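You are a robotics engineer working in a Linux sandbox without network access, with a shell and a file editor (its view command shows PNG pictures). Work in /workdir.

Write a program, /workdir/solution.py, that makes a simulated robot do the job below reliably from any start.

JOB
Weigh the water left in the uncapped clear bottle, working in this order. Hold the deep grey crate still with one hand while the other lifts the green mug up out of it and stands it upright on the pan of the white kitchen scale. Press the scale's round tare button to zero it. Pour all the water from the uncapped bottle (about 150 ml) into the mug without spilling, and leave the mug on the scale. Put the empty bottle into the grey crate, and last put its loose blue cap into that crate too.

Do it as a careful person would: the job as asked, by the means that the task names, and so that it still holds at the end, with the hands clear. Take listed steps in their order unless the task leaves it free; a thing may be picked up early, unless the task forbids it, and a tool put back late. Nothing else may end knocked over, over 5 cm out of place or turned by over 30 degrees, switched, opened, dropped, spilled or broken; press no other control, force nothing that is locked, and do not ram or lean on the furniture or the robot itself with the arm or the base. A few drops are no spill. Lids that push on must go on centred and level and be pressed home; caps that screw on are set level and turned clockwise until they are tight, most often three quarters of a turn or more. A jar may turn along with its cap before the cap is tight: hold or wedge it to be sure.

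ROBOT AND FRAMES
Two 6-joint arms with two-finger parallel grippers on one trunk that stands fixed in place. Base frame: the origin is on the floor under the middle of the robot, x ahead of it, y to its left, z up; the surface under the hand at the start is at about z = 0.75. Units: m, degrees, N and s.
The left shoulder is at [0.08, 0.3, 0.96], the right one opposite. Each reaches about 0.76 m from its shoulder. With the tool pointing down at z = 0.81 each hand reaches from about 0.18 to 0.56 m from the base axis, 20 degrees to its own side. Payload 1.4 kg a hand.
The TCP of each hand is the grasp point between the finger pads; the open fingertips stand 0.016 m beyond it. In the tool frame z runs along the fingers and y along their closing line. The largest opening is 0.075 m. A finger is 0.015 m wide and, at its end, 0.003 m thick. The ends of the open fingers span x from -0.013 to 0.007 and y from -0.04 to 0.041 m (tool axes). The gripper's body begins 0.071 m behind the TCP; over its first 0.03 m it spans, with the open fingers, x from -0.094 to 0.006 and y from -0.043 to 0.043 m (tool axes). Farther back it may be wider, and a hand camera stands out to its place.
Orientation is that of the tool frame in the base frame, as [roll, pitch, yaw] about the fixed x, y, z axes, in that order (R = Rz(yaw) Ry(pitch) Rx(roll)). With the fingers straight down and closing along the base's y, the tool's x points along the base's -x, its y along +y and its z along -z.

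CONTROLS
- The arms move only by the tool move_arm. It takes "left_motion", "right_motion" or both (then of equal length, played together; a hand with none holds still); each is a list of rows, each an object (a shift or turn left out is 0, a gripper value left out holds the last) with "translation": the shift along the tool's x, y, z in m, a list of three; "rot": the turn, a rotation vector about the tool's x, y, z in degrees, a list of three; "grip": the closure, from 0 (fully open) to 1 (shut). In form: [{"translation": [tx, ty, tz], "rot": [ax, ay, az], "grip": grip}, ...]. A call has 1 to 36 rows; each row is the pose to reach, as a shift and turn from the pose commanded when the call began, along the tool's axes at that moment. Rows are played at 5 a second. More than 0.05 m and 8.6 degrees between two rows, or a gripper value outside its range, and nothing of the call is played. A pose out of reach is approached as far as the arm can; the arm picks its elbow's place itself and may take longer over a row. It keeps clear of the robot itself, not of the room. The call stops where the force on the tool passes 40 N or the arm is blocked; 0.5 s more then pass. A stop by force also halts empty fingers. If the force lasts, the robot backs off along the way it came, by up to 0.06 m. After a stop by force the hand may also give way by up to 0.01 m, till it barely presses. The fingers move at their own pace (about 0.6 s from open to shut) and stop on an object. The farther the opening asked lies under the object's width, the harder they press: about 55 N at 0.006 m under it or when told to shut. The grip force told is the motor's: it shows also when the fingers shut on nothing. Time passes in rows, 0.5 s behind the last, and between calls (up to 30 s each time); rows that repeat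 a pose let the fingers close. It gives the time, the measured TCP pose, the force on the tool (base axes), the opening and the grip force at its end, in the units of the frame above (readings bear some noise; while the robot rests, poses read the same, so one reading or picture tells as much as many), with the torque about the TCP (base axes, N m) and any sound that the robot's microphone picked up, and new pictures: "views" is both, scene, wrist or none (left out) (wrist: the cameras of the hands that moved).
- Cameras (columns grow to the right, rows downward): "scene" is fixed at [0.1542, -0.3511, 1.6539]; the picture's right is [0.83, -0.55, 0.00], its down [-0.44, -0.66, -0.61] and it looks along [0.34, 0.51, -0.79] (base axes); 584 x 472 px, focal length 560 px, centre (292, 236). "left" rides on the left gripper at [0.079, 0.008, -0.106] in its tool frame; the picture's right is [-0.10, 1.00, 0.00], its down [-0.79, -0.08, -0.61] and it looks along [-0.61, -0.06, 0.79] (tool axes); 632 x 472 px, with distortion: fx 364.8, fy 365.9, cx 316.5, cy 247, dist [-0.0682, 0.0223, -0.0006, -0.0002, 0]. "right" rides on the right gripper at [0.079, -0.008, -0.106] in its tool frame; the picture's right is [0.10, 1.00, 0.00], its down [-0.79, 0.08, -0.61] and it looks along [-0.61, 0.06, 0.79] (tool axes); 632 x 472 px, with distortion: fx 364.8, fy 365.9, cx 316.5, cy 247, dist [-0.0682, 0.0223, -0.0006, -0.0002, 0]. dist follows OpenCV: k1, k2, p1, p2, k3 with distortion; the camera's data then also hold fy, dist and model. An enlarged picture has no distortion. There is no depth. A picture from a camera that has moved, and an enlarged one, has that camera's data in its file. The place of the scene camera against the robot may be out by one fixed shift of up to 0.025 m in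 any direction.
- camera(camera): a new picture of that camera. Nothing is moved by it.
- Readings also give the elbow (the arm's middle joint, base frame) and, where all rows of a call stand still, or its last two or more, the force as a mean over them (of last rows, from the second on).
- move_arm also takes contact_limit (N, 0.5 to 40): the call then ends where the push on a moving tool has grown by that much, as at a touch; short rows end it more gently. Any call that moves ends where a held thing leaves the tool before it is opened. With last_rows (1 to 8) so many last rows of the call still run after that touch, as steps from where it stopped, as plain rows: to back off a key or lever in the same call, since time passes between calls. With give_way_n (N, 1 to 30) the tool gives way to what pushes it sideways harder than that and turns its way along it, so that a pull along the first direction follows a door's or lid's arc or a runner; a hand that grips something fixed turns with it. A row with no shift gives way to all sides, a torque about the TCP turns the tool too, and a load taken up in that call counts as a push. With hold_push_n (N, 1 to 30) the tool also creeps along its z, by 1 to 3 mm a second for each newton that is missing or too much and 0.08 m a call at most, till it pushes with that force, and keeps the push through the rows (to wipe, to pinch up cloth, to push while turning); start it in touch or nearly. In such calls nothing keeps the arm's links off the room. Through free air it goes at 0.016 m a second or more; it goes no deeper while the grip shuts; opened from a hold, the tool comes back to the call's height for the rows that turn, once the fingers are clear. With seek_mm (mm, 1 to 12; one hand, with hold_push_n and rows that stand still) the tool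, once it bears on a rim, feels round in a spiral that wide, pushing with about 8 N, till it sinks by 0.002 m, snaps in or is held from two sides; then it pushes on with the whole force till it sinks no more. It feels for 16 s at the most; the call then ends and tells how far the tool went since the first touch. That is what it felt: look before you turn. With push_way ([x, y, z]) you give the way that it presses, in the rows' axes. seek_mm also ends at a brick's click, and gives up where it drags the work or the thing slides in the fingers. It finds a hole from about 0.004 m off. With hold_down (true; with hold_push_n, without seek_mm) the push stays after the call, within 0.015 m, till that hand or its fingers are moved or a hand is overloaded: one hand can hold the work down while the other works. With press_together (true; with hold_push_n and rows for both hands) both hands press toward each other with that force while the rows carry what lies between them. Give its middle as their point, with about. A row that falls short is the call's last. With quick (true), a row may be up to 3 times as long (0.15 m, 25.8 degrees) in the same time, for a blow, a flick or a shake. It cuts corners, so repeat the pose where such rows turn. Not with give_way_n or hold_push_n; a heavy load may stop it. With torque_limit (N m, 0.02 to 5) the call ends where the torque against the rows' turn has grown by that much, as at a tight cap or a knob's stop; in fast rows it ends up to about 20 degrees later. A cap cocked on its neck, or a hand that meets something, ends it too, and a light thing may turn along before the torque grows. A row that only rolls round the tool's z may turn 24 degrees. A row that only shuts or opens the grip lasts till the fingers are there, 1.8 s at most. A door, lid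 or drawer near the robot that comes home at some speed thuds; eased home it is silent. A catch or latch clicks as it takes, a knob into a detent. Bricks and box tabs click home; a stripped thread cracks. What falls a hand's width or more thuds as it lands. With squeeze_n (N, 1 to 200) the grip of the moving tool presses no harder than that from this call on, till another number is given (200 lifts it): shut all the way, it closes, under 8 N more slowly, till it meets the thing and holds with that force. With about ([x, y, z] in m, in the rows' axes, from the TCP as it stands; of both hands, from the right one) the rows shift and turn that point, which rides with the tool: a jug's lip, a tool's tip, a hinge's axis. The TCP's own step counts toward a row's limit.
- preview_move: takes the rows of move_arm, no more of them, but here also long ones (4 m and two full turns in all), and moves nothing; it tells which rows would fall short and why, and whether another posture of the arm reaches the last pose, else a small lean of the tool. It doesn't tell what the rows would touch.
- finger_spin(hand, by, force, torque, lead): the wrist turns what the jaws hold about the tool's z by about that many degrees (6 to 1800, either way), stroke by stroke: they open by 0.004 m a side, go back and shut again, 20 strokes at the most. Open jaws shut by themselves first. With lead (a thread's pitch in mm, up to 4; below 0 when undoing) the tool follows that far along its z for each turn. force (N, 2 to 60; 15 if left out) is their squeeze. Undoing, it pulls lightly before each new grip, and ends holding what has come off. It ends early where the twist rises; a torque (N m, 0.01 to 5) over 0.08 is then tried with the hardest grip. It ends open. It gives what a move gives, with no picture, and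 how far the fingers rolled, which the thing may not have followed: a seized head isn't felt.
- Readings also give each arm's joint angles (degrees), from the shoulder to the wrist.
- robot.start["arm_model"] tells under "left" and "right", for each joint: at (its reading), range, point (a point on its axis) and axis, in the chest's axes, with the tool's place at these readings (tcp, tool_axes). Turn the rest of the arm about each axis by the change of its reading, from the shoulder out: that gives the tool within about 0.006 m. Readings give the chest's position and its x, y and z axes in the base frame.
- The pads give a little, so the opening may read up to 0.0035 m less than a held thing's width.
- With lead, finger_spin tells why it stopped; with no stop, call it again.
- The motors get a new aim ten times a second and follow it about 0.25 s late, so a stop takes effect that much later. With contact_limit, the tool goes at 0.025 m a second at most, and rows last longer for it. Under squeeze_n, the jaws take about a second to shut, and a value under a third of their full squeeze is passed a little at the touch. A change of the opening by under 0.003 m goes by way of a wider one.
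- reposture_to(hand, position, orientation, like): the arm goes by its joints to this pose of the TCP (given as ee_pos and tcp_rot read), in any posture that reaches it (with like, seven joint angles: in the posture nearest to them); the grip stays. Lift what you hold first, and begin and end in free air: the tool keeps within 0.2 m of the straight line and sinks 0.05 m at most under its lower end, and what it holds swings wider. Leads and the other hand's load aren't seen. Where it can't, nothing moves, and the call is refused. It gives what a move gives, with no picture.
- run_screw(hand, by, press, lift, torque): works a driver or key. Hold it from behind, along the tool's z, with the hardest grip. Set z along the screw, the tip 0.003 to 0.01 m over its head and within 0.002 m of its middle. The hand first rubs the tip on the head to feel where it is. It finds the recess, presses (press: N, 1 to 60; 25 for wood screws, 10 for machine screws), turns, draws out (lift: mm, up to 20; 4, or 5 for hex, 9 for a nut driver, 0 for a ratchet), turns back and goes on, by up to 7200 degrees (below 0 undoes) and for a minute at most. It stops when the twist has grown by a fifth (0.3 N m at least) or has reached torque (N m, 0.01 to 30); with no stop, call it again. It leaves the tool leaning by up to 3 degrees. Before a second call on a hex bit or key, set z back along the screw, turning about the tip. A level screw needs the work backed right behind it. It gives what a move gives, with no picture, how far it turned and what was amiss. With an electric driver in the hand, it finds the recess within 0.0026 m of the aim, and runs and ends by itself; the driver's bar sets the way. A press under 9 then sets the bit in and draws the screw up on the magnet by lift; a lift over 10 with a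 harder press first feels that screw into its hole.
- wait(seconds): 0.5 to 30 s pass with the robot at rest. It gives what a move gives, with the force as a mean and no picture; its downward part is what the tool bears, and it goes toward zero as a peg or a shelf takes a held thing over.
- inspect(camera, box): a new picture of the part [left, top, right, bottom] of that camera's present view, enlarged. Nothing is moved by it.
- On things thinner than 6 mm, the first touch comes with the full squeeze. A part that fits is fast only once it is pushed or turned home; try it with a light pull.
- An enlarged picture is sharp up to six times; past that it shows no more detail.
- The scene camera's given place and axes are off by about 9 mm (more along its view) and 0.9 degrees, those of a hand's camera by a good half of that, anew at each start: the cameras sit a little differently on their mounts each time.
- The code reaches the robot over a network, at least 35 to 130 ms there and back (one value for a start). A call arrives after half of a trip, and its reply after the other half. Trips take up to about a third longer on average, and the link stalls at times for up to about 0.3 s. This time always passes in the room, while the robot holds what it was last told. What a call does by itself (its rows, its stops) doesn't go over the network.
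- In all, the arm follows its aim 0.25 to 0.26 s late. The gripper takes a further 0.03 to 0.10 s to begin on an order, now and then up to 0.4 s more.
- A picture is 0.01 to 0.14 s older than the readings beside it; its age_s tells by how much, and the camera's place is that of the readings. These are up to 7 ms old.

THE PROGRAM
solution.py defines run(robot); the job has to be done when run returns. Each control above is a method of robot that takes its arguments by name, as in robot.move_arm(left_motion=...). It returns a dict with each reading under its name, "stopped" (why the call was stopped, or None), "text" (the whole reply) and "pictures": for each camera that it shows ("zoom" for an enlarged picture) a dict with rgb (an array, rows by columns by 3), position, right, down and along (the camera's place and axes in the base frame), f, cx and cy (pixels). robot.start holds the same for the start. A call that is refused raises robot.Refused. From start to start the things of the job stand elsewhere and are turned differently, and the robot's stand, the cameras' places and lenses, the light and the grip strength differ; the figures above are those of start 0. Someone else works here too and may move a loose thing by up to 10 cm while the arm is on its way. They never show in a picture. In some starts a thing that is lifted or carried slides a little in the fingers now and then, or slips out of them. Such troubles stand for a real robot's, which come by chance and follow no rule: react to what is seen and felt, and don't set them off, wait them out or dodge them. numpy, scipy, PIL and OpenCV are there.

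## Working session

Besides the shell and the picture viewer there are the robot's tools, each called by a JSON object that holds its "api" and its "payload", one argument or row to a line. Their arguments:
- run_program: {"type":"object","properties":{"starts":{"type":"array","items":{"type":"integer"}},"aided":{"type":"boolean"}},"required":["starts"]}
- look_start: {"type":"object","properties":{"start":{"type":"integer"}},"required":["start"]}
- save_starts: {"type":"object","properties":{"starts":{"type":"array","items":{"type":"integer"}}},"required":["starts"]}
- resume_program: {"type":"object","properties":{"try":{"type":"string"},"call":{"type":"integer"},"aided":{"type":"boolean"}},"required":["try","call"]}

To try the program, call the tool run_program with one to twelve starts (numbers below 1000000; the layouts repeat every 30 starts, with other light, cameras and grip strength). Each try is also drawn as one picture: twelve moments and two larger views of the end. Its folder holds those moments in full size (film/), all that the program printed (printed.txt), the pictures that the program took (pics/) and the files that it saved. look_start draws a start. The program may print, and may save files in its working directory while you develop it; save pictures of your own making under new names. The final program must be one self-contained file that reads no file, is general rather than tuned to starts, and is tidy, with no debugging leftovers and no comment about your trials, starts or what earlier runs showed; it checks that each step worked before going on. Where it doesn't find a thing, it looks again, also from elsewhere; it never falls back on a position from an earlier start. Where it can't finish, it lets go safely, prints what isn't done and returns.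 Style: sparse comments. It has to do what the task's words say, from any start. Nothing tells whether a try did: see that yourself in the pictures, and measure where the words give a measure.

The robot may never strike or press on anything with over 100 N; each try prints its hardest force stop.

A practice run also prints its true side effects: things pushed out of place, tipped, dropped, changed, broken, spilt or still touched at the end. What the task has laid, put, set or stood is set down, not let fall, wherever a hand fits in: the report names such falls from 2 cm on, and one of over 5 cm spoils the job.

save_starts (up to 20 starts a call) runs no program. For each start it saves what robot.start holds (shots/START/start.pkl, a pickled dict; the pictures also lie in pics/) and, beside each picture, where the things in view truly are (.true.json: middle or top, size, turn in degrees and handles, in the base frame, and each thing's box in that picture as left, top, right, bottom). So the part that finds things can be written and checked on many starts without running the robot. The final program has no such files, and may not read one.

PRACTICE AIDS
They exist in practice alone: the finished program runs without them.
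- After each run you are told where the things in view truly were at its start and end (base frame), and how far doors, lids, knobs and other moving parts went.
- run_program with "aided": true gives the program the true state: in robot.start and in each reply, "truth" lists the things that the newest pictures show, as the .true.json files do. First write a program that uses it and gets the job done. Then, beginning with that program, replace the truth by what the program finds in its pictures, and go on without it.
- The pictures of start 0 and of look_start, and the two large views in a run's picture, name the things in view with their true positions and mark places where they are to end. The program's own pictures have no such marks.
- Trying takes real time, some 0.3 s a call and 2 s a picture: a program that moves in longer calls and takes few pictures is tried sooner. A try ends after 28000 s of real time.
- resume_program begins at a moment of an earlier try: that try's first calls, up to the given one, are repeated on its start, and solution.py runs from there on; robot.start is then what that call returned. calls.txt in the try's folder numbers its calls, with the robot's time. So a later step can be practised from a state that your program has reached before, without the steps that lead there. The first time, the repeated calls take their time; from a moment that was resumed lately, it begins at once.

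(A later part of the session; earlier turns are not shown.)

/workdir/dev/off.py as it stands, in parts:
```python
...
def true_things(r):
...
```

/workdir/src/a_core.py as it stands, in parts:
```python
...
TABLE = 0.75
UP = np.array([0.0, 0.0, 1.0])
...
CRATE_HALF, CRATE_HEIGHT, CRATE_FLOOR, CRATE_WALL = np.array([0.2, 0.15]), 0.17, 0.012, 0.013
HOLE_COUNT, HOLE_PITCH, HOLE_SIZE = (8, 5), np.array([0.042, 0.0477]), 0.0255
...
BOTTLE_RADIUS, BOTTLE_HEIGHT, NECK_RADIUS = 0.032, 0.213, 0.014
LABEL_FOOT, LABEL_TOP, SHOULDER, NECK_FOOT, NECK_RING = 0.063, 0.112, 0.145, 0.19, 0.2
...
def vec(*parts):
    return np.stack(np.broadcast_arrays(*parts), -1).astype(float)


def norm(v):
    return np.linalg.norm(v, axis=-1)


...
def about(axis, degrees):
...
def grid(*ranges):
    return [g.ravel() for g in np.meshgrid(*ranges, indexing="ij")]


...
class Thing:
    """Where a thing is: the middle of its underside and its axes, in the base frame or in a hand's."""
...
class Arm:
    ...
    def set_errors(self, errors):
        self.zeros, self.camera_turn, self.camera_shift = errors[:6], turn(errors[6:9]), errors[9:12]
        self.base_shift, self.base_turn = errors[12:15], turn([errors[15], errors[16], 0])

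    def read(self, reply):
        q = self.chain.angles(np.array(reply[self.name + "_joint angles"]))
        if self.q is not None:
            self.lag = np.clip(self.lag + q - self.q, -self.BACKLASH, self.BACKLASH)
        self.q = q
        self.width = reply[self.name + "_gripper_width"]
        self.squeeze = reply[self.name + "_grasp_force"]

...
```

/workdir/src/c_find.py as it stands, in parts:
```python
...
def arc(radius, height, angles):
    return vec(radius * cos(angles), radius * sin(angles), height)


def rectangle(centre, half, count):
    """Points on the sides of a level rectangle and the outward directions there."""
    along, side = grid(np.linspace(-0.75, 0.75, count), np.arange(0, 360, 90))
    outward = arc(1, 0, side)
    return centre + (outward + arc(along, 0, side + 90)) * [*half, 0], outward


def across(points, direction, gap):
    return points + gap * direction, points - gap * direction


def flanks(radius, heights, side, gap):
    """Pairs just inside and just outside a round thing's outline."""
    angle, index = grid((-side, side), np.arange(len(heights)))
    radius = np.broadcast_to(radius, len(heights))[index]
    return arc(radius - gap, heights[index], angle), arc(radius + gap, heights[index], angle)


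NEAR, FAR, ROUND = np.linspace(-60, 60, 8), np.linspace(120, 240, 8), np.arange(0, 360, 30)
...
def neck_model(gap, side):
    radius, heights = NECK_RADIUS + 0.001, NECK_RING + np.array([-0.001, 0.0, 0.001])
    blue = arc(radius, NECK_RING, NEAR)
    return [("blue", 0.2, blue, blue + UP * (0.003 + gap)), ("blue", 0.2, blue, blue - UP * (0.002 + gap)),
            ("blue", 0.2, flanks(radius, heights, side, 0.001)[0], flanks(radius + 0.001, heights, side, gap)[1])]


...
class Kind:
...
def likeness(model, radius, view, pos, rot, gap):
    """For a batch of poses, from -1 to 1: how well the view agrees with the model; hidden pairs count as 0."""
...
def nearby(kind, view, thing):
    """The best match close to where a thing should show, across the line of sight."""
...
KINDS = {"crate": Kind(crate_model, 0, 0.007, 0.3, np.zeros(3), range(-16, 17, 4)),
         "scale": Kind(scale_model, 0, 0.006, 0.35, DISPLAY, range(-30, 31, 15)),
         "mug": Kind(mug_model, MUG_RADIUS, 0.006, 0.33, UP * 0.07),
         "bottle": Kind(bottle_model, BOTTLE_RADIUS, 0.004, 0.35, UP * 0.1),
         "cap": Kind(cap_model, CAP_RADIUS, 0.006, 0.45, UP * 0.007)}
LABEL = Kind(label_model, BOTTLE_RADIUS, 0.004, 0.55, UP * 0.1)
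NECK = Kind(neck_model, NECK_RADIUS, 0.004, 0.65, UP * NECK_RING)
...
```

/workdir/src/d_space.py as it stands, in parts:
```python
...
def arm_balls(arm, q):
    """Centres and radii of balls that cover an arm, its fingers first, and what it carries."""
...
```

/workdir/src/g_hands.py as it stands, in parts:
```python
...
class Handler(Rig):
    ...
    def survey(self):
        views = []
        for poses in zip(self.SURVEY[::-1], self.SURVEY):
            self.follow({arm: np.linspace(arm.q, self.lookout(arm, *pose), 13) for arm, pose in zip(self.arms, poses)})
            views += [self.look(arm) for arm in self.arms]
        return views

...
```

View /workdir/pics/m.png

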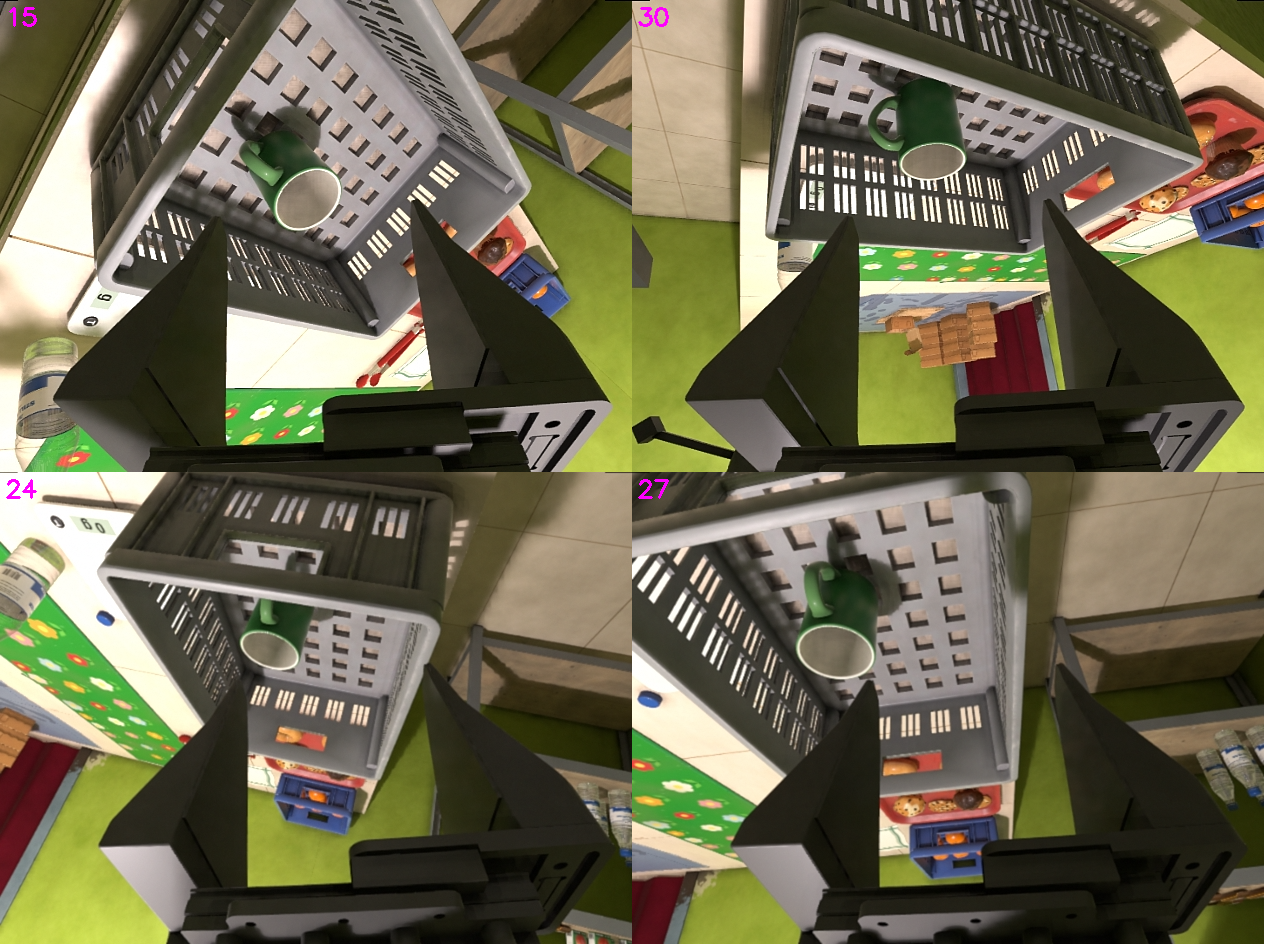

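```bash
cd /workdir; cat > dev/t18.py <<'EOF'
from dev.off import *
def crate2(gap, side):
    holes = vec(*grid(*[(np.arange(n) - (n - 1) / 2) * pitch for n, pitch in zip(HOLE_COUNT, HOLE_PITCH)]), CRATE_FLOOR)
    inward = arc(1, 0, np.r_[0:40, 2:42] * 90)
    rim, outward = rectangle(UP * CRATE_HEIGHT, CRATE_HALF - CRATE_WALL / 2, 12)
    edge = outward * (CRATE_WALL / 2 + gap)
    return [("warm", 0.1, *across(np.r_[holes, holes] - inward * HOLE_SIZE / 2, inward, gap)),
            ("light", 0.2, rim - outward * .003, rim - edge - UP * gap),
            ("lime", 0.1, rim + edge - UP * gap, rim),
            ("warm", 0.1, rim + edge - UP * gap, rim),
            ("light", -0.3, rim + edge - UP * gap, rim)]
for run in sys.argv[1:]:
    L,arms,V=survey(run);V=[v for v in V if not v.zoom]
    T=[t for n,k,r in L for t in r.get('truth') or [] if t['name']=='spare crate'][0]
    c=T.get('centre',T.get('top'));cr=Thing(vec(*c[:2],TABLE),about('z',float(T['yaw'])))
    out=[];o2=[];S=[]
    x,y=grid(*[np.arange(-.1,.1,.004)]*2);far=np.hypot(x,y)>.015;P=cr.pos+vec(x,y,0);R=np.broadcast_to(cr.rot,(len(P),3,3))
    for v in V:
        if v.arm.name=='left' and v.i<32:
            S.append([likeness(lambda g,s,j=j:crate2(g,s)[j:j+1],0,v,cr.pos[None],cr.rot[None],.002)[0] for j in range(5)])
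            for o,m in((out,crate_model),(o2,lambda g,s:crate2(g,s)[:3])):
                s=likeness(m,0,v,P,R,.002);o.append('%2.0f/%2.0f'%(100*s[~far].max(),100*s[far].max()))
    print(run,np.mean(S,0).round(2));print('  ',' '.join(out));print('  ',' '.join(o2))
EOF
python -m dev.t18 runs/011_start{17,3,6,8,1,10}
```

```text
runs/011_start17 [0.23 0.46 0.37 0.37 0.32]
   32/31 27/25 30/30 14/14 44/41 37/31 23/20 30/24 37/33 37/30
   25/22 41/25 44/33 11/12 38/35 34/29 27/25 41/25 46/33 49/31
runs/011_start3 [0.19 0.44 0.31 0.38 0.29]
   33/32 34/31 35/32 15/14 46/43 40/37 35/25 40/30 45/37 37/30
   29/26 33/24 38/28 13/11 39/33 39/28 37/30 45/34 45/33 46/33
runs/011_start6 [0.17 0.42 0.3  0.35 0.28]
   26/26 33/32 31/30 18/18 50/42 32/29 25/21 37/27 44/37 34/27
   25/24 37/29 35/30 18/16 42/35 32/23 28/25 45/30 45/35 38/32
runs/011_start8 [0.24 0.4  0.26 0.3  0.17]
   25/20 34/27 29/24 16/12 44/36 35/31 28/21 30/25 39/35 35/26
   22/20 34/30 30/22 16/12 37/29 31/24 36/26 41/27 32/27 43/27
runs/011_start1 [0.07 0.16 0.22 0.29 0.22]
   18/18 18/17 25/21  9/10 40/39 38/33 25/23 24/21 37/34 35/28
   16/13 25/20 25/21  6/ 9 35/31 35/27 32/22 29/25 30/23 37/29
runs/011_start10 [0.14 0.28 0.28 0.33 0.22]
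   29/25 21/18 31/26  4/ 5 39/42 42/42 17/20 23/19 33/31 36/29
   25/18 35/24 32/21  4/ 5 36/37 40/33 27/23 28/23 30/26 39/32
```

```bash
cd /workdir; cat > dev/t20.py <<'EOF'
from dev.off import *
L,arms,V=survey('runs/011_start8');r=L[62][2]
for a in arms: a.read(r)
for cal in (1,0):
  if not cal:
    for a in arms: a.set_errors(np.zeros(17))
  (c1,r1),(c2,r2)=[arm_balls(a,a.q) for a in arms]
  D=norm(c1[:,None]-c2[None])-r1[:,None]-r2[None]
  for k in np.argsort(D.ravel())[:4]:
    i,j=np.unravel_index(k,D.shape);print(i,j,D[i,j].round(3),c1[i],c2[j])
print(len(r1))
EOF
python -m dev.t20
cat > dev/t21.py <<'EOF'
from dev.off import *
def label2(gap, side):
    band, line = arc(BOTTLE_RADIUS, LABEL_FOOT + 0.002, NEAR), arc(BOTTLE_RADIUS, LABEL_TOP, NEAR)
    outline = flanks(BOTTLE_RADIUS, np.linspace(LABEL_FOOT + 0.008, LABEL_TOP - 0.004, 6), side, gap)
    return [("blue", 0.3, band, band - UP * (0.002 + gap)), ("blue", 0.3, line, line + UP * (0.001 + gap)),
            ("warm", 0.3, line - UP * (0.001 + gap), line), ("light", 0.3, line - UP * (0.001 + gap), line),
            ("light", -0.2, *outline), ("lime", -0.2, *outline), *neck_model(gap, side)]
LABEL2=Kind(label2,BOTTLE_RADIUS,.004,.5,UP*.1)
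rng=np.random.default_rng(0);out={}
for run in sys.argv[1:]:
    L,arms,V=survey(run);V={v.i:v for v in V};grip=None
    for l in (l.split() for l in open(run+'/trace.txt')):
        if l[1]=='choose': grip=l[3]
        if l[1]=='confirm':
            v=V[int(l[0])];n=l[2];T=true_things(v.reply).get(n)
            if T is None: continue
            ks={n:KINDS[n]}
            if n=='bottle' and grip=='bottle_body': ks={'label':LABEL,'label2':LABEL2}
            if n=='bottle' and grip=='bottle_neck': ks={'neck':NECK}
            for nm,k in ks.items():
                s=nearby(k,v,T).score
                junk=[nearby(k,v,Thing(T.pos+arc(rng.uniform(.03,.1),0,rng.uniform(0,360)),T.rot)).score for _ in range(12)]
                out.setdefault(nm,[]).append('%.0f/%.0f'%(100*s,100*max(junk)))
for k,o in out.items(): print(k,' '.join(o))
EOF
python -m dev.t21 runs/011_start{8,3,6,1,2,5,10}
```

```text
26 34 0.037 [ 0.2718 -0.0218  1.1324] [0.1833 0.0108 1.1046]
26 33 0.042 [ 0.2718 -0.0218  1.1324] [ 0.1689 -0.0201  1.134 ]
26 35 0.046 [ 0.2718 -0.0218  1.1324] [0.1977 0.0415 1.075 ]
4 17 0.054 [0.3723 0.0212 1.0619] [0.3342 0.0639 1.0053]
26 34 0.021 [ 0.2769 -0.0166  1.1299] [0.2067 0.0102 1.0978]
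26 33 0.024 [ 0.2769 -0.0166  1.1299] [ 0.1924 -0.02    1.1279]
26 35 0.034 [ 0.2769 -0.0166  1.1299] [0.2209 0.0404 1.0677]
2 17 0.045 [0.3824 0.017  1.0374] [0.3542 0.056  0.9888]
38
mug 60/21 33/14 40/11 60/21 62/19 40/14 47/10 64/17 41/11 40/10 58/20 38/12 42/8 58/22 42/13 46/11 58/19 35/14 51/10 59/22 39/9 45/9
bottle 58/23 66/23 55/19 57/17 59/16 60/20 65/24 73/22
scale 66/23 43/19 49/11 63/25 51/17 53/23 50/28 44/17
label 61/25 61/29 67/30 85/30 85/49 87/33 87/26 81/26 77/21 68/22 76/25 72/28 91/29 79/36
label2 75/23 72/31 80/21 86/35 83/36 89/22 89/31 84/21 86/35 76/29 81/21 77/24 92/32 81/34
neck 99/71 99/80 91/94 100/98 99/90 100/93 100/92 100/88 97/82 100/91 100/87 100/99
cap 68/17 68/17 87/65 76/20 93/24 94/21 96/13 79/26 94/25 94/26 64/58 62/19 95/53 95/74 68/17 62/63 91/70 95/64 70/40 52/31 95/53 94/71 96/75 73/23
```

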